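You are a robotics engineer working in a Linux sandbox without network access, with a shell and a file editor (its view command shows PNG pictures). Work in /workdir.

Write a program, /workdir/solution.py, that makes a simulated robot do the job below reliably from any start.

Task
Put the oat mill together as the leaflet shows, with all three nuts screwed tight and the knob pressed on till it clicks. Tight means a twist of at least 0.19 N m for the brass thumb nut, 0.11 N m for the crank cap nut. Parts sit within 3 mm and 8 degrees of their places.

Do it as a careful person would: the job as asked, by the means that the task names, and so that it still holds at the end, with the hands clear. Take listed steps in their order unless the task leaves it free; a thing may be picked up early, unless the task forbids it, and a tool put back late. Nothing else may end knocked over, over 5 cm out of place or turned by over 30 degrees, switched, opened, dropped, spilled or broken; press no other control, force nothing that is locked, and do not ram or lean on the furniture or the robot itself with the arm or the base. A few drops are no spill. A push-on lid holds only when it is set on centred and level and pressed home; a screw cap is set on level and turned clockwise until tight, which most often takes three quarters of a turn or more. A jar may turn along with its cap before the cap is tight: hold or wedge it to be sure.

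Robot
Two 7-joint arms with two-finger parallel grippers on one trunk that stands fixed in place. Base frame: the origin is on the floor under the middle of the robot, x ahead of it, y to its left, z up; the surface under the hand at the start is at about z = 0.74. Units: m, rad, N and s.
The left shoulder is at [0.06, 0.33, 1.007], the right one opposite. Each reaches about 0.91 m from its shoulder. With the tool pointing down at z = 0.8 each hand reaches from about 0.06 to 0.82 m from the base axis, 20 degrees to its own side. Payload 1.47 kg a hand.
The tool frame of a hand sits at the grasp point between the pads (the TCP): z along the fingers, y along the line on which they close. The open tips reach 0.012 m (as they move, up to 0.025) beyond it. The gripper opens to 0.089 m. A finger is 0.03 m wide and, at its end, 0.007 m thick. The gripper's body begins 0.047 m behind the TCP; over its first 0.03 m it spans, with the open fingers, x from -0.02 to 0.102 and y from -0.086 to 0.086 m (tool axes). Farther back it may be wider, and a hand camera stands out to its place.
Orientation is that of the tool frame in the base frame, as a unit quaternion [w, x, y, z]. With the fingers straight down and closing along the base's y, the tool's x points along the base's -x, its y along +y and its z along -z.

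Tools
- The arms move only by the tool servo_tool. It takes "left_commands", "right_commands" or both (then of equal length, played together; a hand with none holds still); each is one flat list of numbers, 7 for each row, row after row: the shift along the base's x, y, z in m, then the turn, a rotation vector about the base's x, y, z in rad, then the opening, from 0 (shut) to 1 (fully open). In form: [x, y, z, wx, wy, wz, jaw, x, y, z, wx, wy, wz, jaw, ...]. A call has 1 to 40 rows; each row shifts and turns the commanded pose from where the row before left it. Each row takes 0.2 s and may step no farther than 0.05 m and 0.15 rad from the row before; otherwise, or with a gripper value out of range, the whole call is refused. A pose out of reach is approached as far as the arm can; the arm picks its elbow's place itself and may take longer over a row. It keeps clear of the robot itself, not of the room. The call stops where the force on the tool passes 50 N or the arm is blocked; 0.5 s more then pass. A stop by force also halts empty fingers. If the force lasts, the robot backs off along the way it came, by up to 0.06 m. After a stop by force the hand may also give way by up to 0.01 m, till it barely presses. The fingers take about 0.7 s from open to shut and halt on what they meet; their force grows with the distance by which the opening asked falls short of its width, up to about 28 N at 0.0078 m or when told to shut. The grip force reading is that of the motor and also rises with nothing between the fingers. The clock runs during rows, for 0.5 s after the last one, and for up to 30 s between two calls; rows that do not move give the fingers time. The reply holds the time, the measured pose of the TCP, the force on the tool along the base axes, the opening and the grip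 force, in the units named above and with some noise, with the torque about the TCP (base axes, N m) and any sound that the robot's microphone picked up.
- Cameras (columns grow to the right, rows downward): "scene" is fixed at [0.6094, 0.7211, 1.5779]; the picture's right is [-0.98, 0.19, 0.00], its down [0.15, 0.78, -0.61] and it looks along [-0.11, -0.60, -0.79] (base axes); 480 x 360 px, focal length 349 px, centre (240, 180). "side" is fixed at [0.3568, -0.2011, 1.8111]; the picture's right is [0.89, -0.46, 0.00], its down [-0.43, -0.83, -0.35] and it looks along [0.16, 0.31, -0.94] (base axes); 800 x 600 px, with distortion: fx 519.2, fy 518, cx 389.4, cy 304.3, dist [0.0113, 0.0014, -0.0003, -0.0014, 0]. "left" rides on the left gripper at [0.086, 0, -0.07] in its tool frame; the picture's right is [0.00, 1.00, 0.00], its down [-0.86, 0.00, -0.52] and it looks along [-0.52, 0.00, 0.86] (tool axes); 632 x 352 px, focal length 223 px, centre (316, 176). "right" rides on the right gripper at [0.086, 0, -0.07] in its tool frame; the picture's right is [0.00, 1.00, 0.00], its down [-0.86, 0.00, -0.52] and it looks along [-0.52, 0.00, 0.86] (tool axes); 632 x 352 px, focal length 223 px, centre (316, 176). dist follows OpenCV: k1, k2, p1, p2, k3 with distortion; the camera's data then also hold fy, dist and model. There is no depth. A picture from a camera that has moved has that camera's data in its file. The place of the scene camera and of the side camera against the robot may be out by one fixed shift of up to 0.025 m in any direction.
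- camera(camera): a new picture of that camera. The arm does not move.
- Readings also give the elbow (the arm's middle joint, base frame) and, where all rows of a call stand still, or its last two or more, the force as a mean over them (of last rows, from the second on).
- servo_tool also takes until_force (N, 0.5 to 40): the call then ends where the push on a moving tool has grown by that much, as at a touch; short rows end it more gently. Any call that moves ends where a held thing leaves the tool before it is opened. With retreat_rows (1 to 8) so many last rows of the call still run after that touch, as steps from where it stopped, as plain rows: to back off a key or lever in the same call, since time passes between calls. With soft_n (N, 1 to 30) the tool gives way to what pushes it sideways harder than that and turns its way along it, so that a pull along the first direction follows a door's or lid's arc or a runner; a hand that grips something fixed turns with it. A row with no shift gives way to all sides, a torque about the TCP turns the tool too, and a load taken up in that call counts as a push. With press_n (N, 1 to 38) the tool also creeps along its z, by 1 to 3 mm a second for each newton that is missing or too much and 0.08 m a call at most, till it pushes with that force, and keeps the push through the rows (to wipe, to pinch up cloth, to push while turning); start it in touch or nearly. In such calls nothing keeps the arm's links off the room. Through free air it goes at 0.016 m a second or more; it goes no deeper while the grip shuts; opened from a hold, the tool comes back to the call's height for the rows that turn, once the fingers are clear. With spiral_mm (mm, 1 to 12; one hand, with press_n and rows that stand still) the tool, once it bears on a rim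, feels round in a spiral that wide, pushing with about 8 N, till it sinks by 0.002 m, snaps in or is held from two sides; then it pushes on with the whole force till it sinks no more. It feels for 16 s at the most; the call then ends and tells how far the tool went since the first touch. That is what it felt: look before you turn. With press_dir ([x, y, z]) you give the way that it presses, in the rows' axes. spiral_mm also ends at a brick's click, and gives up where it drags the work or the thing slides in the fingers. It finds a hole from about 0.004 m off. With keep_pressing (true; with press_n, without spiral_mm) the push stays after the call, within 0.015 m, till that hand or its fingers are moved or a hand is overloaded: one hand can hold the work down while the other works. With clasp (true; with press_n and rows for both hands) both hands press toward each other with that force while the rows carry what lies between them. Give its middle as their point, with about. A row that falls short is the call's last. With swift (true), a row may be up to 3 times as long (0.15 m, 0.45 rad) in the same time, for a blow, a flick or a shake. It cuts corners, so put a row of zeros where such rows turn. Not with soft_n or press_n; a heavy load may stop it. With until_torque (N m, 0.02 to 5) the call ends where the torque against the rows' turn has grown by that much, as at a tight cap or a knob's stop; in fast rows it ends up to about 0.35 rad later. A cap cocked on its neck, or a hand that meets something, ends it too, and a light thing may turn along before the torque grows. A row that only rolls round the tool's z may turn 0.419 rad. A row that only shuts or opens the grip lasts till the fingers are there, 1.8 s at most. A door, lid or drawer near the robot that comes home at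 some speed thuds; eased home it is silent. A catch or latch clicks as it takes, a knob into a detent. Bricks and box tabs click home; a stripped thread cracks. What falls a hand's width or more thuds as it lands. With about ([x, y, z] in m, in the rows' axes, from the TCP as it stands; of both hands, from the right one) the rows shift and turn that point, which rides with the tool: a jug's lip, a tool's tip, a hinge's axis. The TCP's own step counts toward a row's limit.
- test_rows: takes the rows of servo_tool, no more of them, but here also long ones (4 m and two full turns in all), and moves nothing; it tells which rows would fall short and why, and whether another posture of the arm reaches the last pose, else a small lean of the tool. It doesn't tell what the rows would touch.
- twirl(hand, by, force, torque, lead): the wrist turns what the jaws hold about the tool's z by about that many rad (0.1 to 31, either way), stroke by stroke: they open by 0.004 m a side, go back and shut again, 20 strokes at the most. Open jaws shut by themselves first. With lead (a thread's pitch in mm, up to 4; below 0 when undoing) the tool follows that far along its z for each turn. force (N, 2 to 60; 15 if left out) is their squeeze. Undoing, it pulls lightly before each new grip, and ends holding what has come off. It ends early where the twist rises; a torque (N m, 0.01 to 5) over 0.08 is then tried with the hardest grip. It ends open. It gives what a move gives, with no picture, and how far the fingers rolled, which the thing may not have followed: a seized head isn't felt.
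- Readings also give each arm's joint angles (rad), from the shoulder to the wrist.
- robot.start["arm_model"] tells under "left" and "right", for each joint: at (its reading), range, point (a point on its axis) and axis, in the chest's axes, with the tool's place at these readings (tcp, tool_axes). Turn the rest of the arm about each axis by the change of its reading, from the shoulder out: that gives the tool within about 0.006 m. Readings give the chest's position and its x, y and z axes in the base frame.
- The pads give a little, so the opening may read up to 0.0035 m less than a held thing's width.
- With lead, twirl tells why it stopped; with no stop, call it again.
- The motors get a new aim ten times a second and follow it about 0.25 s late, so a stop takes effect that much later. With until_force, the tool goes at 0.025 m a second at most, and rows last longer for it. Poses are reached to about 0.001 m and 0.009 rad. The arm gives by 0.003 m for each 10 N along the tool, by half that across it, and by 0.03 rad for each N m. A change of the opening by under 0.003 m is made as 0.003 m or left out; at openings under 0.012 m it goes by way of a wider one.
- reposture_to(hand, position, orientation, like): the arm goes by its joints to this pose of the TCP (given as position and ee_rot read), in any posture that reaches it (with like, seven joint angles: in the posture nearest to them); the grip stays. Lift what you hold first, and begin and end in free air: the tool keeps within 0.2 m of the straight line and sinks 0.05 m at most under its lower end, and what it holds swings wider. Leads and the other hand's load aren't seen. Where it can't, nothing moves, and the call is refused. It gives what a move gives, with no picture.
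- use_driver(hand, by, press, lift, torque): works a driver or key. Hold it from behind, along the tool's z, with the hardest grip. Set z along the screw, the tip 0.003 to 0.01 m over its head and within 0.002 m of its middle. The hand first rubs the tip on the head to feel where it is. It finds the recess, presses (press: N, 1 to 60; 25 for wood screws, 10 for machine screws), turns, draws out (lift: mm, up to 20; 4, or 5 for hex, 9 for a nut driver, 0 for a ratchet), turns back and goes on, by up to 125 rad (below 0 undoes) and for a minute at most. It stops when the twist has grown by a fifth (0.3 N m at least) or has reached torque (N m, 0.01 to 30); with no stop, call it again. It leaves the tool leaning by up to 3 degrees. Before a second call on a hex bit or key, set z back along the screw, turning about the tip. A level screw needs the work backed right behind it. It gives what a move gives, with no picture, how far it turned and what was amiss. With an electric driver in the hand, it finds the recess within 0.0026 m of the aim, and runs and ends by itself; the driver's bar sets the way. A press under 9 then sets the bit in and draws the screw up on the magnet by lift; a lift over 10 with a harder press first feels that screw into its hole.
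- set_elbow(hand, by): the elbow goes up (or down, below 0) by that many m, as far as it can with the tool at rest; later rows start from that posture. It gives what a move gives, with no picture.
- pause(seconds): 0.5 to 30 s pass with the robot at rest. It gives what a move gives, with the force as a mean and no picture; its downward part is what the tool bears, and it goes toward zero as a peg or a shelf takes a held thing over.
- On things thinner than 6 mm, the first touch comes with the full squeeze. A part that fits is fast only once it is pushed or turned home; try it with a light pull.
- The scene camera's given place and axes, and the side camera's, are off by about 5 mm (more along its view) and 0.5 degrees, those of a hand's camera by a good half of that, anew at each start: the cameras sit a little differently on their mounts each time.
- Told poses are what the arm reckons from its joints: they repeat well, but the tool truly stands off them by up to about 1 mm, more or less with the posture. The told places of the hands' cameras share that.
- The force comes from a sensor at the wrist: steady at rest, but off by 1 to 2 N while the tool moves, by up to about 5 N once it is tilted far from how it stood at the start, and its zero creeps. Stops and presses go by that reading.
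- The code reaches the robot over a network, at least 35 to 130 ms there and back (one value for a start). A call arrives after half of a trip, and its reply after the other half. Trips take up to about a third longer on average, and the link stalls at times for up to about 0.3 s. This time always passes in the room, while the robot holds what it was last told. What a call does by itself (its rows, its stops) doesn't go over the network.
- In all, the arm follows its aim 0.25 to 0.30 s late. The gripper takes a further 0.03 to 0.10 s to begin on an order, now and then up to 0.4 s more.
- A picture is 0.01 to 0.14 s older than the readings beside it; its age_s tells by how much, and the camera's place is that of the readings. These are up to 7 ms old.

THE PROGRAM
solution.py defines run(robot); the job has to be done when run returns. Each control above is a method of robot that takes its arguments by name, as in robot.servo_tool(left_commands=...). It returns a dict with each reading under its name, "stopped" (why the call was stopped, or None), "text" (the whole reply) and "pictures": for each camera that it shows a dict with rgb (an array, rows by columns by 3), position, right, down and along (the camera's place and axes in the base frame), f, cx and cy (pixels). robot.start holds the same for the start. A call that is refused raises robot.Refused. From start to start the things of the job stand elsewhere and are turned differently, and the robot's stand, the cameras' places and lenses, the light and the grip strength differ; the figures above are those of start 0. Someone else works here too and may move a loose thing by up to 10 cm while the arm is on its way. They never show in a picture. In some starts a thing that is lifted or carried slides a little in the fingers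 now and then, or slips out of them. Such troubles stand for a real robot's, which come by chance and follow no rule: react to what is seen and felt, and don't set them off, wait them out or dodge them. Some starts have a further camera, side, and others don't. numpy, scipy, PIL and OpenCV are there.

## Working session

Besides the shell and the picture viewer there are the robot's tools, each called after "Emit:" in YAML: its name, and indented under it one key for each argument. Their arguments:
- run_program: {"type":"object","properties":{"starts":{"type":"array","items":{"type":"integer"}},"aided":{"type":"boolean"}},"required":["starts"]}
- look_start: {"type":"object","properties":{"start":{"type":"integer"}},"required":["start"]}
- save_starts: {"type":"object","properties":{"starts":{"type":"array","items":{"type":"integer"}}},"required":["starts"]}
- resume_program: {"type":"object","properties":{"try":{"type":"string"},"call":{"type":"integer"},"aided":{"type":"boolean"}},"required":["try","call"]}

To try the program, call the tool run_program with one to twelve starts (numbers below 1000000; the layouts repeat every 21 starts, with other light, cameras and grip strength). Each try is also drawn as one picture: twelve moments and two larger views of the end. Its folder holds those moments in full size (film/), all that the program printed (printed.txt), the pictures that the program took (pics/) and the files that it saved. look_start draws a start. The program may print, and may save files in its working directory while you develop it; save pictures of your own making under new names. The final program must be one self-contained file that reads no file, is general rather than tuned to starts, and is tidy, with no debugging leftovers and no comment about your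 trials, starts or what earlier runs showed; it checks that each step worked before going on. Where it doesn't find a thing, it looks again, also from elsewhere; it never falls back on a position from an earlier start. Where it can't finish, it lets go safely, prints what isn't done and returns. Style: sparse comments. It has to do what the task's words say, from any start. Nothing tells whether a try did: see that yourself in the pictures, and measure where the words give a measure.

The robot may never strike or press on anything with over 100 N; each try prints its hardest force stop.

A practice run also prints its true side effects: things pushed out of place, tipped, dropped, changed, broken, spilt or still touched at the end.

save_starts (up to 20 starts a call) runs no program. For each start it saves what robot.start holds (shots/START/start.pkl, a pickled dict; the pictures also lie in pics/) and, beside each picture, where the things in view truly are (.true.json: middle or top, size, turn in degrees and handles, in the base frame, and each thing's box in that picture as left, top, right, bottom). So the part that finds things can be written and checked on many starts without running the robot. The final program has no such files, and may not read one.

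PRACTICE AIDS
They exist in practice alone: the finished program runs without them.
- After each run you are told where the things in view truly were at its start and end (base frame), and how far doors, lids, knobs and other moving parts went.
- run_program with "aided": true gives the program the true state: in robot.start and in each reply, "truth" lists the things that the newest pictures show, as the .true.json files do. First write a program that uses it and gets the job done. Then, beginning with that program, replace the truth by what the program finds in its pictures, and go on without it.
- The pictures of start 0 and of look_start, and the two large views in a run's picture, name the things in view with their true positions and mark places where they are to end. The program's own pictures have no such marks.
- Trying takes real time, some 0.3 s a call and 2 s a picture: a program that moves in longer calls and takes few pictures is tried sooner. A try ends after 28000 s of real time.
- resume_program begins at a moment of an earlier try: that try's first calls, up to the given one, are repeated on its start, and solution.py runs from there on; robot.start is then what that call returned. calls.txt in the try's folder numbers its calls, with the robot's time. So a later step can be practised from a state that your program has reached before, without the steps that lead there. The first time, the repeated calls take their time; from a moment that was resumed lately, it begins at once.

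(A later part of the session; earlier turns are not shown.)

```bash
cd /workdir; cat src/90_mill.py
```

```text
# The mill

Step = collections.namedtuple("Step", "shape x seat lips torque", defaults=(None,))
Step.__doc__ = "A part's place in the mill (mm), and the heights at which it meets other parts on its way down."

LEFT_ROD, BOTH_RODS, RIGHT_ROD = ((thread, 168) for thread in THREADS.values())
AXLE_TOP, HEX_TOP = (AXLE, 189), (AXLE, 178)
LEAFLET = [Step(CUP, 0, 20, [(BASE, 23)]),
           Step(SIEVE, 0, 51, [(CUP, 57)]),
           Step(POST, -ROD_X, 20, [LEFT_ROD]),
           Step(POST, ROD_X, 20, [RIGHT_ROD]),
           Step(DECK, 0, 76, [BOTH_RODS]),
           Step(AXLE, 0, 76, [(DECK, 88)]),
           Step(CONE, 0, 91, [AXLE_TOP, HEX_TOP]),
           Step(RING, 0, 88, [AXLE_TOP, (DECK, 96)]),
           Step(HOPPER, 0, 96, [AXLE_TOP, (RING, 110)]),
           Step(POST, -ROD_X, 88, [LEFT_ROD]),
           Step(POST, ROD_X, 88, [RIGHT_ROD]),
           Step(BRIDGE, 0, 144, [AXLE_TOP, HEX_TOP, BOTH_RODS]),
           Step(NUT, -ROD_X, 156, [LEFT_ROD], 0.19),
           Step(NUT, ROD_X, 156, [RIGHT_ROD], 0.19),
           Step(CRANK, 0, 156, [AXLE_TOP, HEX_TOP]),
           Step(CAP, 0, 180, [(CRANK, 189)], 0.11),
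           Step(KNOB, PIN_X, 179, [(CRANK, 195)])]
THREAD, PITCH = 6.4, 1
SLOW, BRISK = 1.6, 5
TORQUE_RESERVE = 1.45
LOOSENESS = {AXLE: leeway((1, 1, 0.3), (1, 1, 0.3)), CRANK: leeway((2, 2, 0.3), (1, 1, 5)),
             **dict.fromkeys(THREADS.values(), leeway((0.7, 0.7, 0.5), (0.02, 0.02, 0.2)))}
SIDE_GIVE = 0.15 * MM
SIDE_PLAY = 0.55 * MM
TWIST_PLAY = {CONE: 7 * DEG, CRANK: 7 * DEG, RING: 2 * DEG, DECK: 0.5 * DEG, BRIDGE: 0.5 * DEG}


def level_over(spot, pose):
    """The pose set upright and shifted sideways until it is in line with the spot."""
    return frame(np.r_[spot[:2], pose[2, 3]], spin(bearing(pose[:3, 0])))


class Groping:
    """The odds of where a hole lies against where it was seen, as sideways shifts and a twist in units of the play."""

    def __init__(self, shape, seen, ledge):
        self.seen, self.ledge = frame(seen[:3, 3], spin(bearing(seen[:3, 0]))), ledge
        self.play = np.array([SIDE_PLAY, SIDE_PLAY, TWIST_PLAY.get(shape, 1)])
        steps = np.arange(-6, 6.1, 0.5)
        self.guesses = np.array(list(itertools.product(steps, steps, steps[3:-3] if shape in TWIST_PLAY else [0])))
        self.odds = np.exp(-norm(self.guesses * [0.8, 0.8, 0.4 if shape in (CONE, CRANK) else 1.2]))
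        self.heights, self.distances = [], []

    def away_from(self, pose):
        return self.guesses - np.r_[(pose - self.seen)[:2, 3], rotvec(pose @ inv(self.seen))[2]] / self.play

    def note_push(self, pose, push):
        self.odds *= np.exp(np.clip(norm(push) - 0.7, 0, 1.3) * np.tanh(self.away_from(pose) @ unit(push)))

    def note_catch(self, pose):
        away = norm(self.away_from(pose))
        self.heights.append(pose[2, 3])
        self.distances.append(SIDE_PLAY * away)
        self.odds *= 1 - 0.97 * np.exp(-(away / 1.3) ** 4)

    def chamfer_hint(self):
        """How much likelier each guess is if a chamfer explains the heights at which the part caught."""
        depths = np.mean(self.heights) - self.heights
        expected = (2.5 * MM - np.array(self.distances)).clip(0, 1.8 * MM)
        expected -= expected.mean(0)
        gain = (depths @ expected - (expected ** 2).sum(0) / 2) / (0.4 * MM) ** 2
        return 1 + np.exp(gain / max(1, gain.max() / 8))

    def next_try(self, z):
        guess = self.guesses[np.argmax(self.odds * self.chamfer_hint())]
        self.odds *= 1 - 0.5 * np.exp(-norm(self.guesses - guess) ** 4)
        x, y, twist = guess * self.play
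        return frame((self.seen[0, 3] + x, self.seen[1, 3] + y, z), spin(twist) @ self.seen)


class Job(Hands):
    def __init__(self, robot):
        super().__init__(robot, [step.shape for step in LEAFLET])
        self.done = 0

    def mate(self, shape):
        return next(thing for thing in (self.bench.base, *self.bench.threads, *self.bench.fitted) if thing.shape is shape)

    def place_at(self, step, lip, height):
        """Pose of the part at this height in the mill when it is in line with the lip."""
        base, mate = self.bench.base.pose, self.mate(lip[0]).pose
        spot = apply(mate, [step.x * MM, 0, base[2, 3] + lip[1] * MM - mate[2, 3]])
        yaw = bearing(base[:3, 0])
        if lip[0] is not AXLE or step.shape in (CONE, CRANK):
            yaw += wrap(bearing(mate[:3, 0]) - yaw, lip[0].period or 1e-6)
        return frame(np.r_[spot[:2], base[2, 3] + height * MM], spin(yaw))

    def resting(self, step):
        """Height at which the part comes to rest without being turned."""
        return step.seat + THREAD * bool(step.torque)

    def seat(self, step):
        return self.place_at(step, step.lips[-1], self.resting(step))

    def site(self, step, without=None):
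        return Site(self.bench, self.seat(step), (step.lips[0][1] + 12 - self.resting(step)) * MM, without)

    def height(self, thing):
        """Height of the thing's foot in the mill; of a slat, that of its higher hole."""
        return (thing.pose[2, 3] - self.bench.base.pose[2, 3]) / MM + ROD_X * abs(thing.pose[2, 0]) * (thing.shape in SLATS)

    def locate_mill(self, views):
        """Shifts the base and all that is fitted to where the pictures show them; returns whether it was far."""
        base, fitted = self.bench.base, self.bench.fitted

        def fit(T):
            T = refine(BASE, T, views, leeway((3, 3, 1), (0.02, 0.02, 2)), others=fitted, pivot=0 * EZ)
            return agreement(BASE, T, views, fitted), T

        match, T = fit(base.pose)
        if match < 0.5:
            spots = lattice(base.centre - 0.12, base.centre + 0.12, CELL).reshape(-1, 3) + base.centre * EZ
            _, guess = max(scan(BASE, spin(np.arange(-45, 46, 3) * DEG) @ base.pose, spots, views), key=by_rating)
            _, T = max((max(match + 0.15, 0.35), T), fit(guess), key=by_rating)
        far = not is_near(T, base.pose, 6 * MM)
        change = frame(np.r_[T[:2, 3], base.pose[2, 3]], spin(bearing(T[:3, 0]))) @ inv(base.pose)
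        for thing in (base, *self.bench.threads, *fitted):
            thing.pose = change @ thing.pose
        return far

    def likely_poses(self, thing):
        """Where a fitted part was last seen, and where it belongs on the base."""
        spot = apply(self.bench.base.pose, LEAFLET[self.bench.fitted.index(thing)].x * MM * EX)
        return [thing.pose, level_over(spot, thing.pose)]

    def locate(self, thing, views):
        shape, bench = thing.shape, self.bench
        guesses = self.likely_poses(thing) if thing in bench.fitted else [bench.base.pose]
        others = bench.fitted if thing in bench.threads else bench.around(thing)
        stiffness = LOOSENESS.get(shape, leeway((2, 2, 0.02), (0.02, 0.02, 1)))
        fits = [refine(shape, T, views, stiffness, (3, 2, 1.5, 1, 1), others, pivot=0 * EZ) for T in guesses]
        thing.pose = max(fits, key=lambda T: agreement(shape, T, views, others))

    def inspect(self):
        """Pictures of the mill from all sides; they correct the place of the last part and the swing of the crank."""
        fitted = self.bench.fitted
        thing = next((thing for thing in fitted if thing.shape is CRANK), fitted[-1])
        views = self.views_round(thing.centre)
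        self.locate_mill(views)
        if thing.shape is CRANK:
            others = self.bench.around(thing)
            swung = [turned(T, angle * EZ, T[:3, 3]) for T in self.likely_poses(thing) for angle in circle(1.5)]
            thing.pose = max(swung, key=lambda T: max(clearness(CRANK, T, views, others), 0.3))
        self.locate(thing, views)
        if fitted[-1] is not thing:
            fitted[-1].pose = level_over(self.seat(LEAFLET[len(fitted) - 1])[:3, 3], fitted[-1].pose)
        return views

    def fetch(self, step):
        for bearable in (FAIR, FAIR + 1, 2 * FAIR, 5 * FAIR):
            if not any(thing.shape is step.shape for thing in self.bench.loose):
                self.look_everywhere()
            if not any(thing.shape is step.shape for thing in self.bench.loose):
                self.arms[0].lost = Thing(step.shape, self.seat(step))
                raise Trouble(f"the {step.shape.name} is nowhere to be seen")
            self.searches = 0
            plan, thing, pose, site = plan_fetch(self.bench, self.arms, step.shape, functools.partial(self.site, step), bearable)
            if plan.arm is None:
                self.bench.pare_strangers(thing)
                self.look_again(thing)
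                raise Trouble(f"the {step.shape.name} cannot be taken as it lies")
            thing.pose = pose
            self.pick(thing, plan)
            if site is None:
                return plan.arm
            self.set_down(plan.arm, [site])
        raise Trouble(f"no good hold on the {step.shape.name}")

    def lower(self, arm, height, pace):
        """Lowers the held part, first easing it if it binds; returns whether it met something."""
        binds = norm(arm.side_push) > 2
        if binds:
            arm.move(shifted(arm.aim, SIDE_GIVE * arm.side_push), rest=0)
        drop = self.height(arm.load) - height
        stopped = drop > 1 and arm.move(shifted(arm.aim, -drop * MM * EZ), step=pace * MM, rest=3, until_force=8 if binds else 4 + pace / 2)
        return stopped or arm.push[2] > 1.2 + 0.4 * norm(arm.push[:2])

    def sink(self, arm, seen, height, enough, pace, patience=40):
        """Lowers the held part along the axis of the pose seen, feeling for the way where it catches; returns whether it landed."""
        shape, groping = arm.held.shape, None
        while groping and self.lower(arm, max(height, groping.ledge - 3), SLOW) or self.lower(arm, height, pace):
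            if shape in SLATS or enough < self.height(arm.load) < (groping.ledge - 3 if groping else np.inf):
                self.check_load(arm, arm.look())
            ledge = self.height(arm.load)
            if ledge < enough:
                return True
            if not patience:
                raise Stuck(f"the {shape.name} does not go in")
            if not groping or ledge < groping.ledge - 3:
                groping = Groping(shape, frame(seen[:3, 3], arm.load.pose) if groping else seen, ledge)
            groping.note_catch(arm.load.pose)
            groping.note_push(arm.load.pose, arm.side_push)
            target = groping.next_try(self.bench.base.pose[2, 3] + (ledge + 2) * MM)
            lag = (arm.aim - arm.pose)[:3, 3] * [1, 1, 0] + SIDE_GIVE * arm.side_push
            arm.settle(shifted(target @ inv(arm.held.pose), lag), 0, until_force=10)
            groping.note_push(arm.load.pose, arm.side_push)
            patience -= 1
        return False

    def insert(self, arm, step):
        turn, resting = self.best_turn(arm, self.site(step)), self.resting(step)

        def tool(lip, height):
            return self.place_at(step, lip, height) @ turn @ inv(arm.held.pose)

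        first = step.lips[0]
        views = self.side_views(arm, tool(first, first[1] + 20))
        if views:
            self.check_load(arm, views[-1])
            if self.locate_mill(views):
                raise Trouble("the mill has been moved")
        self.travel(arm, tool(first, first[1] + 12))
        arm.rest()
        arm.tare = arm.force
        for lip, below in zip(step.lips, [lip[1] + 3 for lip in step.lips[1:]] + [resting + 3]):
            self.sink(arm, arm.load.pose, lip[1] + 12, lip[1] + 14, BRISK)
            if lip is not HEX_TOP:
                views.append(arm.look())
                self.check_load(arm, views[-1])
                self.locate(self.mate(lip[0]), views)
                arm.settle(tool(lip, self.height(arm.load)))
            through = max(lip[1] - 14.5, below)
            self.sink(arm, self.place_at(step, lip, through) @ turn, through, through + 1.5, SLOW)
        inside = through < step.lips[-1][1] - 3.5
        try:
            self.sink(arm, arm.load.pose, resting + 8, resting + 10, BRISK)
            landed = self.sink(arm, arm.load.pose, resting - 6, resting + (1.5 if step.shape is CAP else 2.2), SLOW, 6 if inside else 40)
        except Stuck:
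            if inside and self.height(arm.load) < resting + 11:
                arm.lost = self.let_go(arm)
            raise
        if step.shape in (NUT, CAP, KNOB) and not landed:
            raise Trouble(f"the {step.shape.name} has missed its place")
        if step.shape is CRANK:
            self.straighten(arm, arm.load.pose)
        yaw = spin(bearing(self.let_go(arm).pose[:3, 0]))
        self.add_to_mill(Thing(step.shape, frame(self.seat(step)[:3, 3], yaw)))
        self.confirm(arm, arm.look())

    def add_to_mill(self, thing):
        self.bench.fitted.append(thing)
        if thing.shape is CONE:
            self.mate(AXLE).pose = frame(self.mate(AXLE).pose[:3, 3], thing.pose)

    def confirm(self, arm, view):
        thing = self.bench.fitted[-1]
        if self.is_gone(thing, [view]) and self.is_gone(thing, self.inspect()):
            arm.lost = self.bench.fitted.pop()
            raise Trouble(f"the {thing.shape.name} did not stay in its place")

    def askew(self, crank):
        return wrap(bearing(self.bench.base.pose[:3, 0]) - bearing(crank[:3, 0]))

    def straighten(self, arm, crank):
        """Turns the crank, held at this pose, in line with the bridge and returns its new pose."""
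        before = arm.pose
        if abs(self.askew(crank)) > 2 * DEG:
            arm.move(turned(arm.aim, self.askew(crank) * EZ, crank[:3, 3]), step=3 * MM, until_force=6)
        return arm.pose @ inv(before) @ crank

    def hold_crank(self, arms, grip, site):
        crank = self.mate(CRANK)
        _, arm, _, grasp, opening = plan_grasp(arms, CRANK, grip, site, site)
        if arm is None:
            raise Trouble("the crank cannot be held")
        arm.open(grip.width + opening)
        self.travel(arm, crank.pose @ grasp @ frame(-0.03 * EZ))
        self.locate(crank, [arm.look()])
        arm.steadying = True
        arm.move(crank.pose @ grasp, step=4 * MM, until_force=5)
        arm.open(0)
        if abs(arm.width - grip.width) > 3.7 * MM:
            raise Trouble("the fingers missed the crank")
        crank.pose = self.straighten(arm, crank.pose)

    def steady_crank(self, arm, wrench):
        """Takes the crank by its pin, from outside the room that the other hand needs for turning."""
        crank = self.mate(CRANK)
        rims = [(norm(abs(box[:, :2]).max(0)) + 0.015) * way + z * EZ for box in hand_boxes(CAP.grip.width + RELEASE)
                for z in np.arange(*box[:, 2], 0.01) for way in heading(circle(5))]
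        self.hold_crank([arm], PIN_GRIP, Site(self.bench, crank.pose, 0.01, crank, apply(shifted(wrench, -THREAD * MM * EZ), rims)))

    def release_crank(self):
        for arm, other in itertools.permutations(self.arms):
            if arm.steadying:
                self.park(other)
                arm.open(arm.width + 0.015)
                arm.move(arm.aim @ frame(-0.03 * EZ), step=8 * MM)
                arm.steadying = False

    def wrench(self, nut):
        """The arm and the grasp for turning the nut; at the end of its reach the hand has to lean a little."""
        grip, site = nut.shape.grip, Site(self.bench, nut.pose, 0.015, nut)
        tips = nut.pose[:3, 3] + (grip.low + 1.5) * MM * EZ
        for tilt in np.arange(9) * DEG:
            for arm in self.arms[:1] if nut.shape is CAP else sorted(self.arms, key=lambda arm: norm(tips - arm.shoulder)):
                outward = bearing(tips - arm.shoulder)
                Ts = upright_tool(tips + fingertip(grip.width) * EZ, outward + circle(30))
                Ts = turned(Ts, tilt * heading(outward - np.pi / 2), nut.centre)
                with contextlib.suppress(Trouble):
                    return arm, inv(nut.pose) @ Ts[site.choose([arm], Ts, hand_boxes(grip.width + RELEASE))[1]]
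        raise Trouble(f"the {nut.shape.name} is out of reach")

    def screw(self, step, nut):
        grip, (arm, grasp) = nut.shape.grip, self.wrench(nut)
        if nut.shape is CAP:
            self.inspect()
            self.steady_crank(next(other for other in self.arms if other is not arm), nut.pose @ grasp)
        arm.open(grip.width + 14 * MM)
        self.travel(arm, shifted(nut.pose @ grasp, 0.015 * EZ))
        views = [arm.look()]
        self.locate_mill(views)
        self.locate(nut, views)
        tight = False
        for _ in range(5):
            if not tight:
                arm.move(frame((nut.pose @ grasp)[:3, 3], arm.aim), step=3 * MM, until_force=5)
                tight = "torque asked" in arm.call("twirl", hand=arm.side, by=25, lead=PITCH, torque=step.torque * TORQUE_RESERVE)
                arm.aim = arm.pose
                nut.pose = shifted(nut.pose, -min(PITCH * arm.rolled / (2 * np.pi), self.height(nut) - step.seat) * MM * EZ)
        arm.open(grip.width + 14 * MM)
        arm.move(shifted(arm.aim, 0.02 * EZ), step=8 * MM)
        view = arm.look()
        self.release_crank()
        if not tight or self.height(nut) > step.seat + 2:
            arm.lost = self.bench.fitted.pop()
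            raise Trouble(f"the {nut.shape.name} is not screwed home")
        self.confirm(arm, view)

    def press(self, knob):
        """Presses the knob on with the shut fingers, harder and harder until it clicks."""
        top = apply(knob.pose, KNOB.height * EZ)
        Ts = np.concatenate([upright_tool(top, circle(15)) @ frame(R=rot(pitch * EY)) for pitch in (0, 0.15)]) @ frame(-fingertip(0) * EZ)
        arm, k = Site(self.bench, knob.pose, 0.04, knob).choose(self.arms, Ts, hand_boxes(0))
        self.travel(arm, shifted(Ts[k], 0.012 * EZ))
        arm.open(0)
        touched = arm.move(shifted(Ts[k], -0.01 * EZ), step=1.2 * MM, until_force=3)
        for force in (8, 14, 19, 24, 29, 34, 38, 38):
            if touched and not self.clicked():
                arm.rest(6, press_n=force, press_dir=[0, 0, -1])
        arm.move(shifted(arm.aim, 0.06 * EZ), step=8 * MM)
        arm.aim = arm.pose
        view = arm.look()
        self.inspect()
        if not self.clicked():
            self.confirm(arm, view)
            raise Trouble("the knob has not clicked")

    def square_crank(self, knob):
        crank = self.mate(CRANK)
        if abs(self.askew(crank.pose)) > 2 * DEG:
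            self.hold_crank(self.arms, KNOB_GRIP, Site(self.bench, crank.pose, 0.01, knob))
            knob.pose = self.seat(LEAFLET[-1])
            self.release_crank()

    def clicked(self):
        return any(sound in arm.heard for arm in self.arms for sound in ("snap", "click"))

    def find_on_mill(self, step, lost):
        """Whether a part that was lost on its way in has dropped to its seat or hangs above it."""
        shape, resting = step.shape, self.resting(step)
        seat = Thing(shape, self.seat(step))
        if norm((lost.pose - seat.pose)[:2, 3]) > 0.012:
            return False
        views, others = self.views_round(seat.centre), self.bench.around(seat, 0.15)
        rises = np.arange(step.seat - resting, step.lips[0][1] + 2 - resting)[:, None] * MM * EZ
        T = max(frame(seat.pose[:3, 3] + rises, lost.pose), key=lambda T: agreement(shape, T, views, others))
        thing = Thing(shape, refine(shape, aligned(shape, T, views, others), views, leeway(2, 5), others=others))
        if clearness(shape, thing.pose, views, others) < 0.65:
            return False
        if self.height(thing) < np.clip(step.lips[-1][1] - 4, resting + 2.5, resting + 4.5) and lean(thing.pose) < 5 * DEG:
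            self.add_to_mill(Thing(shape, level_over(seat.pose[:3, 3], thing.pose)))
        else:
            self.bench.loose.append(thing)
        return True

    def recover(self):
        """Empties the hands and finds out what has become of a part that slipped or was dragged along."""
        fitted = self.bench.fitted
        self.release_crank()
        for arm in self.arms:
            if arm.held:
                self.bench.tried_grasps.append(arm.pose)
                self.put_aside(arm)
                if fitted and self.is_gone(fitted[-1], self.inspect()):
                    arm.lost, self.done = fitted.pop(), self.done - 1
            if arm.lost:
                lost, arm.lost = arm.lost, None
                if not self.find_on_mill(LEAFLET[self.done], lost):
                    self.follow_up(lost.centre)

    def fit_next(self):
        self.recover()
        step = LEAFLET[self.done]
        if len(self.bench.fitted) == self.done:
            if step.shape is KNOB:
                self.inspect()
            arm = self.fetch(step)
            for each in self.arms:
                each.heard = ""
            self.insert(arm, step)
        if step.torque:
            self.screw(step, self.bench.fitted[-1])
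        if step.shape is KNOB:
            self.press(self.bench.fitted[-1])
            with contextlib.suppress(Trouble):
                self.square_crank(self.bench.fitted[-1])
        self.bench.tried_grasps.clear()
        self.done += 1

    def assemble(self, count):
        while self.done < count:
            self.fit_next()

    def withdraw(self):
        self.release_crank()
        for arm in self.arms:
            if arm.held:
                with contextlib.suppress(Trouble):
                    self.put_aside(arm)
            if arm.held:
                arm.move(shifted(arm.aim, -0.4 * EZ), step=5 * MM, until_force=3)
                self.let_go(arm)
            self.park(arm)


def persist(action, tries):
    for _ in range(tries - 1):
        try:
            return action()
        except Trouble as trouble:
            print(f"Trying again: {trouble}.")
    return action()


def run(robot):
    job = Job(robot)
    try:
        persist(job.survey, 2)
        for count in range(1, len(LEAFLET) + 1):
            persist(functools.partial(job.assemble, count), 9)
        print("The mill is assembled.")
    except Trouble as trouble:
        print(f"Stopped: {trouble}. Not done: {', '.join(step.shape.name for step in LEAFLET[job.done:])}.")
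    if job.bench:
        with contextlib.suppress(Trouble):
            persist(job.withdraw, 3)
```

```bash
cd /workdir; grep -n -i "out of reach" runs/038_start*/log.txt runs/037_start*/log.txt </dev/null | grep -v set_e | cut -c1-300 | head -20; n=$(grep -n "STEP 16" runs/038_start131/log.txt </dev/null | head -1 | cut -d: -f1); sed -n "$n,\$p" runs/038_start131/log.txt | grep -v -E "repos|camera" | cut -c1-260 | head -50
```

```text
runs/038_start123/log.txt:152:  #164 243s l servo 16 [-274.6   54.7  175. ]  -> [253.4 292.1 922.5] F [ 0.2 -0.1 -0.4] w53.7 {'left hand out of reach, approached as far as the arm can': "row 12 (row 12: the arm would meet the robot's body; short by 0.018 m and 0.0 rad)"} 
runs/038_start131/log.txt:957:  #806 1730s r servo 12 [ 12.5  -5.  -37.7] {'until_force': 6} -> [ 814.4 -109.4  779.8] F [0.  0.7 0.5] w52.8 M [-0.08  0.    0.  ] {'right hand out of reach, approached as far as the arm can': 'row 10 (row 10: the arm is stretched; short by 0.005 m and 0.0 rad)'} 
runs/038_start131/log.txt:1046:  #905 1896s r servo 12 [ 10.7   3.2 -38.4] {'until_force': 6} -> [815.9 -99.9 785.3] F [0.4 0.4 0.6] w46.7 M [-0.08  0.04  0.02] {'right hand out of reach, approached as far as the arm can': 'row 8 (row 8: the arm is stretched; short by 0.005 m and 0.0 rad)'} 
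STEP 16 knob call 780
  #781 1682s l servo 3 [0. 0. 0.]  -> [ 360.4  370.5 1087.8] F [0.4 1.5 0.8] w88.3  
  fit110 fit base v[233, 234, 235, 236, 237, 238] [682.3 41.0 747.9 yaw -89.9 lean 0.0@-37] moved [ 0.2 -0.6 -0.2] [ 0.   0.  -0.2] ag 0.55
  fit111 locate crank v[233, 234, 235, 236, 237, 238] [682.7 40.6 904.8 yaw -92.3 lean 0.3@132] moved [-0.1  0.8  0.6] [-0.5 -0.4 -0.9] ag 0.30
  fit112 locate crank v[233, 234, 235, 236, 237, 238] [682.8 40.6 904.8 yaw -92.2 lean 0.6@142] moved [-0.2 -0.3  0.5] [-0.4 -0.5 -0.8] ag 0.29
PLAN knob [819.6 -127.3 752.2 yaw 67.1 lean 85.3@64] cost 5.2 right pitch 89 w 37+16 VIA [578.8 46.3 758.9 yaw -172.9 lean 85.3@-176] cpu 184
  #795 1711s r servo 3 [0. 0. 0.]  -> [ 359.9 -290.1 1086.9] F [0.2 0.8 0.3] w88.8  
  #798 1720s r servo 4 [  9.4   3.4 -75. ]  -> [792.8 -64.3 844.5] F [0.  0.7 0.1] w88.8  
  #800 1723s r servo 5 [ -7.1 -89.8 -15. ]  -> [ 786.4 -153.2  829.3] F [0.3 0.7 0.5] w88.8  
  #802 1725s r servo 3 [0. 0. 0.]  -> [ 786.  -153.3  828.9] F [0.1 0.8 0.4] w52.8  
  #803 1726s r servo 3 [12.9 48.3  0. ]  -> [ 798.9 -104.8  829. ] F [0.2 0.7 0.5] w52.8  
  here knob pick [239, 240, 241] 1.11 0.1 
  fit113 pick knob v[239, 240, 241] [819.4 -127.5 752.6 yaw 69.9 lean 87.8@65] moved [-0.2 -0.1 -0.3] [-2.3  1.1  0.3] ag 0.69
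  #805 1727s r servo 1 [  7.4   0.3 -19. ]  -> [ 806.2 -105.   809.6] F [ 0.1  0.9 -0.3] w52.8  
  #806 1730s r servo 12 [ 12.5  -5.  -37.7] {'until_force': 6} -> [ 814.4 -109.4  779.8] F [0.  0.7 0.5] w52.8 M [-0.08  0.    0.  ] {'right hand out of reach, approached as far as the arm can': 'row 10 (row 10: the arm is stretched; short by 0.005 m and 0.0 r
  fit114 pick knob v[239, 240, 241, 242] [819.4 -127.6 752.8 yaw 71.9 lean 88.5@65] moved [-0.1 -0.1 -0. ] [-0.6  0.3  0.3] ag 0.66
  #808 1731s r servo 3 [0. 0. 0.]  -> [ 815.4 -108.2  784.3] F [-1.2  0.3  4. ] w0.0 {'stopped': 'stopped in row 1 (right hand): the force on the tool passed its limit at 50 N (the readings are from after the stop)'} 
  #809 1733s r servo 3 [0. 0. 0.]  -> [ 816.2 -108.   785.8] F [-0.6  0.3  3. ] w52.8  
  #810 1735s r servo 5 [-9.   3.6 25.9]  -> [ 806.1 -105.1  809.6] F [0.1 0.5 0.3] w52.8  
  #811 1737s r servo 3 [0. 0. 0.]  -> [ 806.2 -105.2  809.7] F [0.1 0.6 0.3] w88.8  
  #812 1738s r servo 1 [ 0.  0. 25.]  -> [ 805.2 -105.6  832.5] F [-0.1  0.7 -0.7] w88.8  
  #819 1746s r servo 4 [-29.   -7.5 100. ]  -> [ 720.4 -159.4  958.8] F [ 0.1  0.6 -0.2] w88.8  
  #820 1748s r servo 1 [0. 0. 5.]  -> [ 720.  -159.4  964.1] F [0.  0.8 0.2] w88.8  
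  #822 1751s r servo 4 [ 19.1   5.9 -75. ]  -> [ 730.2 -122.1  889.5] F [0.3 0.7 0.4] w88.8  
  #824 1753s r servo 3 [-9.6 -3.  60. ]  -> [ 720.9 -125.1  949.4] F [0.4 1.1 0.3] w88.8  
  #826 1756s r servo 3 [  9.5   3.2 -50. ]  -> [ 730.3 -103.1  874.7] F [0.2 0.7 0.6] w88.8  
  #828 1758s r servo 2 [-9.5 -3.2 35. ]  -> [ 720.7 -106.4  906.1] F [ 0.2  0.6 -0.4] w88.8  
  #830 1761s r servo 3 [  9.5   3.  -50. ]  -> [ 739.3 -117.3  859.1] F [0.2 0.8 0.4] w88.8  
FOUND knob 1.05 [820.3 -108.1 751.9 yaw 50.8 lean 84.0@52]
SEARCH v243:249 [ 0.83 -0.11  0.74] ['knob']
PRINT Trying again: the fingers missed the knob.
STEP 16 knob call 831
  fit115 fit base v[249, 250, 251, 252, 253, 254] [682.1 41.0 747.9 yaw -89.9 lean 0.0@11] moved [-0.1 -0.  -0.1] [-0.  0. -0.] ag 0.51
  fit116 locate crank v[249, 250, 251, 252, 253, 254] [682.7 40.7 904.8 yaw -91.1 lean 1.0@-162] moved [ 0.7 -0.1 -0.4] [ 0.5 -0.7  1.2] ag 0.26
  fit117 locate crank v[249, 250, 251, 252, 253, 254] [682.2 40.8 905.0 yaw -90.8 lean 1.1@-174] moved [ 0.6 -0.2  0.1] [ 0.1 -1.1  1.5] ag 0.26
PLAN knob [820.3 -108.1 751.9 yaw 50.8 lean 84.0@52] cost 9.1 right pitch 113 w 31+7 VIA [555.7 60.7 758.9 yaw -69.2 lean 84.0@-68] cpu 199
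  #848 1803s r servo 5 [  0.   0. 125.]  -> [ 824.6 -160.2  949.9] F [0.4 0.9 0.2] w88.8  
  #849 1805s r servo 5 [-57.4  81.9 -35. ]  -> [766.9 -77.1 914.4] F [0.2 1.  0.6] w88.8  
  #851 1806s r servo 3 [0. 0. 0.]  -> [767.2 -77.4 914.8] F [0.2 0.8 0.4] w37.6  
  #852 1808s r servo 5 [ 28.7 -41.  -90. ]  -> [ 796.  -119.2  824.3] F [0.5 0.9 0.5] w37.6  
  here knob pick [255, 256, 257] 1.14 0.4 
  fit118 pick knob v[255, 256, 257] [820.6 -107.9 751.6 yaw 50.7 lean 84.7@52] moved [ 0.3  0.2 -0.6] [-0.5  0.4 -0. ] ag 0.70
  #854 1810s r servo 1 [  8.9   6.4 -17.6]  -> [ 805.1 -112.   808.6] F [0.4 1.1 0.4] w37.6  
  #855 1814s r servo 11 [ 16.1  11.2 -34.9] {'until_force': 6} -> [ 821.1 -100.9  772.3] F [0.2 0.9 0.5] w37.6 M [-0.16  0.   -0.02]  
  fit119 pick knob v[255, 256, 257, 258] [820.5 -107.9 751.7 yaw 50.7 lean 84.9@51] moved [-0.1 -0.1  0.1] [-0.2  0.1 -0. ] ag 0.64
  #857 1816s r servo 3 [0. 0. 0.]  -> [ 821.3 -100.4  773. ] F [0.2 1.3 1.3] w24.3  
  #858 1817s r servo 3 [0. 0. 0.]  -> [ 820.8 -101.3  772.4] F [0.2 1.  0.7] w38.1  
  #859 1819s r servo 6 [-16.1 -11.2  34.9]  -> [ 805.2 -112.4  807.3] F [0.2 1.1 0.5] w38.1  
  #860 1821s r servo 3 [0. 0. 0.]  -> [ 805.3 -112.4  807.1] F [0.3 1.  0.5] w88.8  
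  #861 1823s r servo 6 [  0.   0. 150.]  -> [ 804.6 -112.1  956.1] F [0.4 0.9 0.2] w88.8  
```

```bash
cd /workdir; cat src/70_plan.py; cat src/15_hand.py; cat dev/hook.py | head -120
```

```text
# Choosing grasps

PITCHES = np.r_[-35:40:5, 40:100:10] * DEG
ROOMY, TIGHT = 7 * MM, 1.5 * MM
SPREADS = ((16 * MM, 0), (7 * MM, 0.5))
RELEASE = 9 * MM
LIFT = 30 * MM
FAIR = 7.5
OVERTURNED = 115 * DEG

Plan = collections.namedtuple("Plan", "cost arm grip grasp spread")


def purchase(grip, grasp):
    """Length in millimetres over which the pads bear on the part."""
    tip = fingertip(grip.width)
    middle = apply(grasp, tip * EZ)[0]
    best = 0
    for x in middle + np.arange(-12, 13, 4) * MM if len(grip.offsets) > 1 else [0]:
        on_pad = apply(inv(grasp), x * EX + spread(grip.low, grip.high, 0.5)[:, None] * EZ * MM)
        inset = np.minimum(15 * MM - abs(on_pad[:, 0]), 19 * MM - abs(tip - 19 * MM - on_pad[:, 2]))
        best = max(best, 0.5 * (inset / (4 * MM)).clip(0, 1).sum())
    return best


@functools.lru_cache(30)
def grasps(grip):
    """Costs, and tool poses in the grip's frame, the best first."""
    found = []
    tip = fingertip(grip.width)
    heights = np.arange(max(grip.low - 5, grip.high - 34), grip.high + 6, 1.5 if grip.high - grip.low < 25 else 2.5)
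    for pitch, x, aside, z in itertools.product(PITCHES, grip.offsets, (0, -4, 4, -8, 8), heights):
        if aside and len(grip.offsets) > 1:
            continue
        grasp = frame(np.array([x + aside, 0, z]) * MM, DOWN @ rot(pitch * EY)) @ frame(-tip * EZ)
        hold = purchase(grip, grasp)
        if hold > 2.2:
            weakness = 6 / min(hold, 30) + 5 / (1 + min(purchase(grip, shifted(grasp, 6 * MM * EZ)), 24))
            found.append((weakness + abs(x) / 50 + abs(aside) / 25 + 0.3 * abs(pitch) + 0.2 * (pitch < 0), grasp))
    return tuple(map(np.array, zip(*sorted(found, key=by_rating))))


class Site:
    """Where a hand takes or leaves a part: prices the wanted tool poses, for each arm, by reach and by room."""

    def __init__(self, bench, pose, rise, without=None, keep_out=np.zeros((0, 3))):
        self.bench, self.pose, self.rise = bench, pose, rise
        points = np.r_[bench.obstacles(without), keep_out]
        self.points, self.tree = points[norm(points - pose[:3, 3]) < 0.4], cKDTree(points)

    def strains(self, arms, Ts, boxes, wanted=True):
        costs = np.full((len(arms), *Ts.shape[:-2]), np.inf)
        above = Ts[..., 2, 3] + (Ts[..., 2, :3] @ box_corners(boxes).T).min(-1) > self.bench.table
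        for arm, own, asked in zip(arms, costs, np.broadcast_to(wanted & above, costs.shape)):
            if asked.any():
                own[asked] = np.maximum(arm.strain(Ts[asked]), arm.strain(shifted(Ts[asked], self.rise * EZ)))
        for T in self.bench.tried_grasps:
            costs += 2 * np.exp(-(((Ts - T) * [1.2, 1.2, 1.2, 30]) ** 2).sum((-1, -2)))
        return costs

    def crowding(self, arms, Ts, boxes, wanted, least=TIGHT):
        gaps = np.zeros(Ts.shape[:-2])
        gaps[wanted.any(0)] = self.bench.gaps(Ts[wanted.any(0)], boxes, self.points, ROOMY)
        costs = np.where(wanted & (gaps > least), 4 * (1 - gaps / ROOMY) ** 3, np.inf)
        for arm, own, asked in zip(arms, costs, np.isfinite(costs)):
            if asked.any():
                own[asked] += np.where(arm.forearm_gaps(Ts[asked], self.tree) > least, 0, np.inf)
        return costs

    def choose(self, arms, Ts, boxes, least=TIGHT):
        """The arm and the index of the tool pose that suit best."""
        costs = self.strains(arms, Ts, boxes)
        costs += self.crowding(arms, Ts, boxes, np.isfinite(costs), least)
        if not np.isfinite(costs).any():
            raise Trouble("the hand cannot get there")
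        a, k = np.unravel_index(costs.argmin(), costs.shape)
        return arms[a], k


def plan_grasp(arms, shape, grip, source, target, from_below=False):
    """The best grasp that suits both sites; its cost is infinite if there is none."""
    width, yaws = grip.width, grip.yaws
    fits = abs(wrap(yaws[:, None] - yaws, (shape.period or DEG) if grip is shape.grip else 2 * np.pi)) < DEG
    sides = grip.frame @ spin(yaws) @ turned(np.eye(4), from_below * np.pi * EY, (grip.low + grip.high) / 2 * MM * EZ)
    weaknesses, poses = grasps(grip)
    boxes = swept_boxes(width, width + RELEASE)
    best = Plan(np.inf, None, grip, None, None)

    def at_best_turn(costs):
        return np.where(fits, costs[..., None, :], np.inf).min(-1)

    def promising(costs):
        return costs < best.cost - 0.1

    for batch in np.split(np.arange(len(poses)), np.arange(1, len(poses) ** 0.5, dtype=int) ** 2):
        spun = sides @ poses[batch, None]
        here, there = source.pose @ spun, target.pose @ spun
        costs = weaknesses[batch, None] + source.strains(arms, here, boxes, promising(weaknesses[batch, None] + slant(here)))
        leaving = target.strains(arms, there, boxes, promising(at_best_turn(costs) + slant(there)))
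        leaving += target.crowding(arms, there, boxes, promising(at_best_turn(costs) + leaving))
        costs += at_best_turn(leaving)
        kept = promising(costs).any(0)
        costs[:, kept] += np.where(box_gaps(spun[kept], hand_boxes(width + 3 * MM), shape.skin, MM) > 0, 0, np.inf)
        for opening, extra in SPREADS:
            total = costs + extra + source.crowding(arms, here, swept_boxes(width, width + opening), promising(costs + extra))
            if promising(total).any():
                a, g, k = np.unravel_index(total.argmin(), total.shape)
                best = Plan(total[a, g, k], arms[a], grip, spun[g, k], opening)
    return best


def rough_grips(thing):
    """Grips across the thing's middle as it lies; good enough to move it to a better place."""
    ways = heading(circle(5)[:36])
    points = thing.skin - thing.centre
    along, across = points @ ways.T, points @ np.cross(EZ, ways).T
    low, high = (pick(np.where(abs(across) < 0.016, along, np.nan), axis=0) for pick in (np.nanmin, np.nanmax))
    axis = thing.pose[:3, 0 if thing.shape.long else 2]
    lengthwise = round(bearing(axis) / DEG / 5)
    for askew in (0, 18, 2, -2, 15, -15, 5, -5):
        k, top = (lengthwise + askew) % 36, 0.8 * points[:, 2].max() / MM if abs(askew) < 9 else 3
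        if high[k] - low[k] < 0.075:
            at = frame(thing.centre + (high + low)[k] / 2 * ways[k], spin(bearing(ways[k])))
            yield Grip((high - low)[k] / MM, -6, top, (0, 180), at=inv(thing.pose) @ at)


def rests(shape, tilt=0, drop=0):
    """Ways to set the shape down: turned about the vertical, tilted by so many degrees and let go so many millimetres up."""
    yaws = circle(60) if tilt else np.arange(0, shape.period or 1, 60 * DEG) + np.pi / 2
    return spin(yaws) @ frame(drop * MM * EZ, rot((tilt or 15 * (shape is CRANK)) * DEG * EY))


def resting_sites(bench, thing, spot, ways):
    for rest in ways:
        T = frame(spot, rest) @ frame(-thing.shape.centre)
        site = Site(bench, shifted(T, (spot + rest[:3, 3] - apply(T, thing.shape.skin).min(0)) * EZ), LIFT, thing)
        if site.tree.query(apply(site.pose, thing.shape.skin), distance_upper_bound=0.01)[0].min() > 5 * MM:
            yield site


def shifts(thing, pose):
    """Ways to make a thing easier to take: a grip, whether from the underside, and how to set it down."""
    shape, as_it_lies = thing.shape, spin(circle(120 if 1 < lean(pose) < 2.5 else 360)[::-1]) @ frame(R=pose)
    if lean(pose) > OVERTURNED:
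        yield shape.grip, True, rests(shape, 70) if shape.radius > 0.025 else rests(shape, 88, 10)
        yield shape.grip, True, as_it_lies
    else:
        yield PIN_GRIP if shape is CRANK and lean(pose) > 1 else shape.grip, False, rests(shape)
    for grip in rough_grips(thing):
        on_edge = shape in SLATS and 1 < lean(pose) < OVERTURNED
        yield grip, False, shifted(as_it_lies @ frame(R=rot(0.45 * swing(EZ, pose[2, :3]))), 6 * MM * EZ) if on_edge else as_it_lies


def plan_fetch(bench, arms, shape, target_without, bearable=FAIR):
    """How to take a loose thing of this shape: the plan, the thing, its pose, and a site if it must be set down first."""
    sources = [(thing, Site(bench, T, LIFT, thing)) for thing in bench.loose if thing.shape is shape
               for T in (thing.pose, reversed_pose(shape, thing.pose))[:1 + (shape in REVERSIBLE and lean(thing.pose) > 1)]]
    best = min(((plan_grasp(arms, shape, shape.grip, source, target_without(thing)), thing, source.pose, None)
                for thing, source in sources), key=lambda option: option[0].cost)
    if best[0].cost < bearable:
        return best
    for thing, source in sources:
        for grip, from_below, ways in shifts(thing, source.pose):
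            if best[0].cost < FAIR or plan_grasp(arms, shape, grip, source, source, from_below).arm is None:
                continue
            for spot in bench.free_spots(shape, 3):
                for site in resting_sites(bench, thing, spot, (rest for rest in ways if best[0].cost >= FAIR)):
                    plan = plan_grasp(arms, shape, grip, source, site, from_below)
                    if plan.arm and not 30 * DEG < lean(site.pose) < lean(source.pose) - 20 * DEG:
                        onward = plan_grasp(arms, shape, shape.grip, site, target_without(thing)).cost
                        plan = plan._replace(cost=(FAIR + max(plan.cost, min(onward, 5 * FAIR))) / 2)
                    if plan.cost < best[0].cost - 0.5:
                        best = plan, thing, source.pose, site
                if best[0].cost < 1.5 * FAIR:
                    break
    return best


def upright_axes(pose):
    """Axes in the tool frame: across the held part, along the closing line, and along the part."""
    z = pose[:3, 2]
    x = unit(np.cross(EY, z))
    return np.c_[x, np.cross(z, x), z]


def squared(grip, pose):
    """The part's pose in the tool frame once the pads have centred and straightened it."""
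    pose = pose @ grip.frame
    pads = apply(inv(pose), 0.017 * EZ)
    pivot = apply(pose, [pads[0] * (len(grip.offsets) > 1), 0, np.clip(pads[2], grip.low * MM, grip.high * MM)])
    closing = bearing(pose[1, :3])
    if grip.flat:
        closing -= min(wrap(closing - np.pi / 2 - grip.yaws), key=abs)
    return shifted(turned(pose, swing(pose[:3, :3] @ heading(closing), EY), pivot), -pivot[1] * EY) @ inv(grip.frame)


# The hand, in its tool frame

FULL_OPENING = 0.0887
FINGERTIPS = (0, 1, 4, 5)


def fingertip(width):
    """How far the tips reach beyond the tool's origin; they swing on links as they shut."""
    return np.sqrt(0.055 ** 2 - (0.0355 - (FULL_OPENING - width) / 2) ** 2) - 0.030


def finger_outline(width):
    """Points and tangents along the edges that the fingertips show to the hand's camera."""
    sides = np.array([[[-10, 0, -2.1], [9, 0, -2.1]], [[-14.3, 0, -33], [-14.3, 0, -8]],
                      [[15, 3.5, -2.2], [15, 5.5, -2.2]], [[15, 7.45, -5], [15, 7.45, -16]]])
    sides = sides * MM + [0, width / 2, fingertip(width)]
    first, last = np.r_[sides, sides * [1, -1, 1]].transpose(1, 0, 2)
    return np.concatenate(np.linspace(first, last, 12, axis=1)), np.repeat(unit(last - first), 12, 0)


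def hand_boxes(width):
    h, t = width / 2 / MM, fingertip(width) / MM
    finger = np.array([[[-15.5, h, t - 10], [15.5, h + 7, t]],
                       [[-15.5, h, t - 40], [15.5, h + 12, t - 10]],
                       [[-14, h, t - 70], [14, h + 26, t - 40]],
                       [[-8, h, -90], [8, min(h + 53, 87), t - 52]]])
    body = [[[-22, -54, -60], [26, 54, -47]], [[-26, -54, -77], [28, 54, -60]], [[-32, -54, -100], [32, 54, -77]],
            [[-40, -54, -190], [40, 54, -100]], [[-60, -17, -130], [80, 17, -80]], [[70, -17, -104], [114, 17, -65]],
            [[-55, -55, -290], [55, 55, -190]]]
    return np.concatenate([finger, np.sort(finger * [1, -1, 1], axis=1), body]) * MM


def swept_boxes(shut, opened):
    a, b = hand_boxes(shut), hand_boxes(opened)
    return np.stack([np.minimum(a, b)[:, 0], np.maximum(a, b)[:, 1]], 1)


def box_corners(boxes):
    return np.array([corner for box in boxes for corner in itertools.product(*box.T)])


def box_gaps(Ts, boxes, points, enough):
    """For each pose of the boxes, their least distance from the points; that of the fingertips counts double."""
    gaps = np.full(len(Ts), float(enough))
    low, high = boxes[:, 0].min(0) - enough, boxes[:, 1].max(0) + enough
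    for first in range(0, len(Ts), 72):
        batch = Ts[first:first + 72]
        corners = apply_all(batch, box_corners(boxes))
        near = points[((points > corners.min((0, 1)) - enough) & (points < corners.max((0, 1)) + enough)).all(1)]
        back = np.float32(inv(batch))
        local = back[:, :3, :3] @ np.float32(near.T) + back[:, :3, 3:]
        owner, index = np.nonzero(((local > np.float32(low)[:, None]) & (local < np.float32(high)[:, None])).all(1))
        local = np.ascontiguousarray(local[owner, :, index].T)
        for k, (a, b) in enumerate(np.float32(boxes[..., None])):
            distance = (abs(local - (a + b) / 2) - (b - a) / 2).max(0) * (2 if k in FINGERTIPS else 1)
            close = distance < enough
            np.minimum.at(gaps, first + owner[close], np.float64(distance[close]))
    return gaps


import pickle,time,traceback,sys
np.set_printoptions(suppress=True,precision=2,linewidth=170)
LOG=open('log.txt','w');VIEWS=[];CALLS=[0]
def log(*a): LOG.write(" ".join(map(str,a))+"\n");LOG.flush()
class Spy:
    def __init__(s,r): s.r=r;s.start=r.start;s.Refused=r.Refused
    def __getattr__(s,n):
        def f(**k):
            CALLS[0]+=1
            r=getattr(s.r,n)(**k)
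            if n=='camera': return r
            h=k.get('hand') or ('left' if 'left_commands' in k else 'right')
            rows=np.reshape(k.get(h+'_commands',[]),(-1,7))
            o={a:b for a,b in k.items() if a not in('hand','position','orientation','like',h+'_commands')}
            ex={a:b for a,b in r.items() if not a.startswith(('left_','right_','chest')) and a not in('text','t','pictures','truth','stops so far') and 'joints allow' not in a and not a.startswith('stopped in') and b is not None}
            if 'stopped' in ex: ex['stopped']=ex['stopped'].replace('; the commanded pose is now the measured one','').replace('the force on the tool changed by as much as was asked','touch')
            more=[l for l in r['text'].split('\n') if l.strip() and l.split(':')[0] not in r]
            log(f"  #{CALLS[0]} {r['t']:.0f}s {h[0]} {n[:5]}",*([len(rows),(rows[:,:3].sum(0)*1e3).round(1)] if len(rows) else []),o or '','->',(np.array(r[h+'_position'])*1e3).round(1),'F',np.round(r.get(h+'_mean force',r[h+'_contact_force']),1),'w%.1f'%(r[h+'_width']*1e3),*(['M',np.round(r[h+'_torque'],2)] if 'until_force' in k else []),ex or '',more or '')
            return r
        return f
def spy(cls,name,after=None,before=None):
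    g=isinstance(cls,dict);f=cls[name] if g else getattr(cls,name)
    def w(*a,**k):
        if before: before(*a,**k)
        r=f(*a,**k)
        if after: after(r,*a,**k)
        return r
    if g: cls[name]=w
    else: setattr(cls,name,w)
def _look(v,a):
    v.n=len(VIEWS);v.call=CALLS[0];VIEWS.append(0);_put(dict(v.picture,rgb=cv2.imencode('.png',v.rgb)[1],side=a.side,tag='',width=a.width,tool=a.pose,call=CALLS[0],held=a.held and (a.held.shape.name,a.held.pose)))
spy(Arm,'look',_look)
class _Fits(list):
    def append(s,im): list.append(s,cv2.imencode('.jpg',im)[1])
FITS=_Fits()
def _ref(T,sh,T0,views,*a,**k):
    who=sys._getframe(2).f_code.co_name
    if who in QUIET or not views: return
    if isinstance(sh,Tracing): sh.name='trace';sh.radius=.03
    d=inv(T0)@T
    log(f'  fit{len(FITS)} {who} {sh.name} v{[v.n for v in views]}',pp(T),'moved',((apply(T,sh.centre)-apply(T0,sh.centre))*1e3).round(1),(rotvec(T@inv(T0))/DEG).round(1),'ag %.2f'%agreement(sh,T,views[-1:],k.get('others',())))
    im=overlay(views[-1],[(sh,T)],240,k.get('others',()));cv2.putText(im,f'{len(FITS)} {who}',(2,12),0,.45,(255,0,0),1);FITS.append(im)
QUIET=set();REF=refine
spy(globals(),'refine',_ref)
def dump():
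    pickle.dump(list(FITS),open('fits.pkl','wb'))
def _put(v):
    with open('views.pkl','ab') as o: pickle.dump(v,o)
import ctypes,fcntl
_trim=lambda *a,**k: ctypes.CDLL('libc.so.6').malloc_trim(0)
def _free(r,S,*a):
    S.odd=S.tints=None
    for v in S.views:
        for k in('smooth','grain','soft_grain'): v.__dict__.pop(k,None)
    _trim();LOCK and LOCK.pop().close()
LOCK=[]
def _lock(*a,**k):
    while not LOCK:
        for i in range(3):
            try: f=open(f'/tmp/mill{i}.lock','a')
            except OSError: return
            try: fcntl.flock(f,fcntl.LOCK_EX|fcntl.LOCK_NB);LOCK.append(f);return
            except OSError: f.close()
        import select;select.select([],[],[],1)
spy(Bench,'__init__',before=lambda *a:(_trim(),_lock()));spy(Search,'__init__',before=_lock);spy(Search,'find',_free);spy(Hands,'travel',_trim)
```

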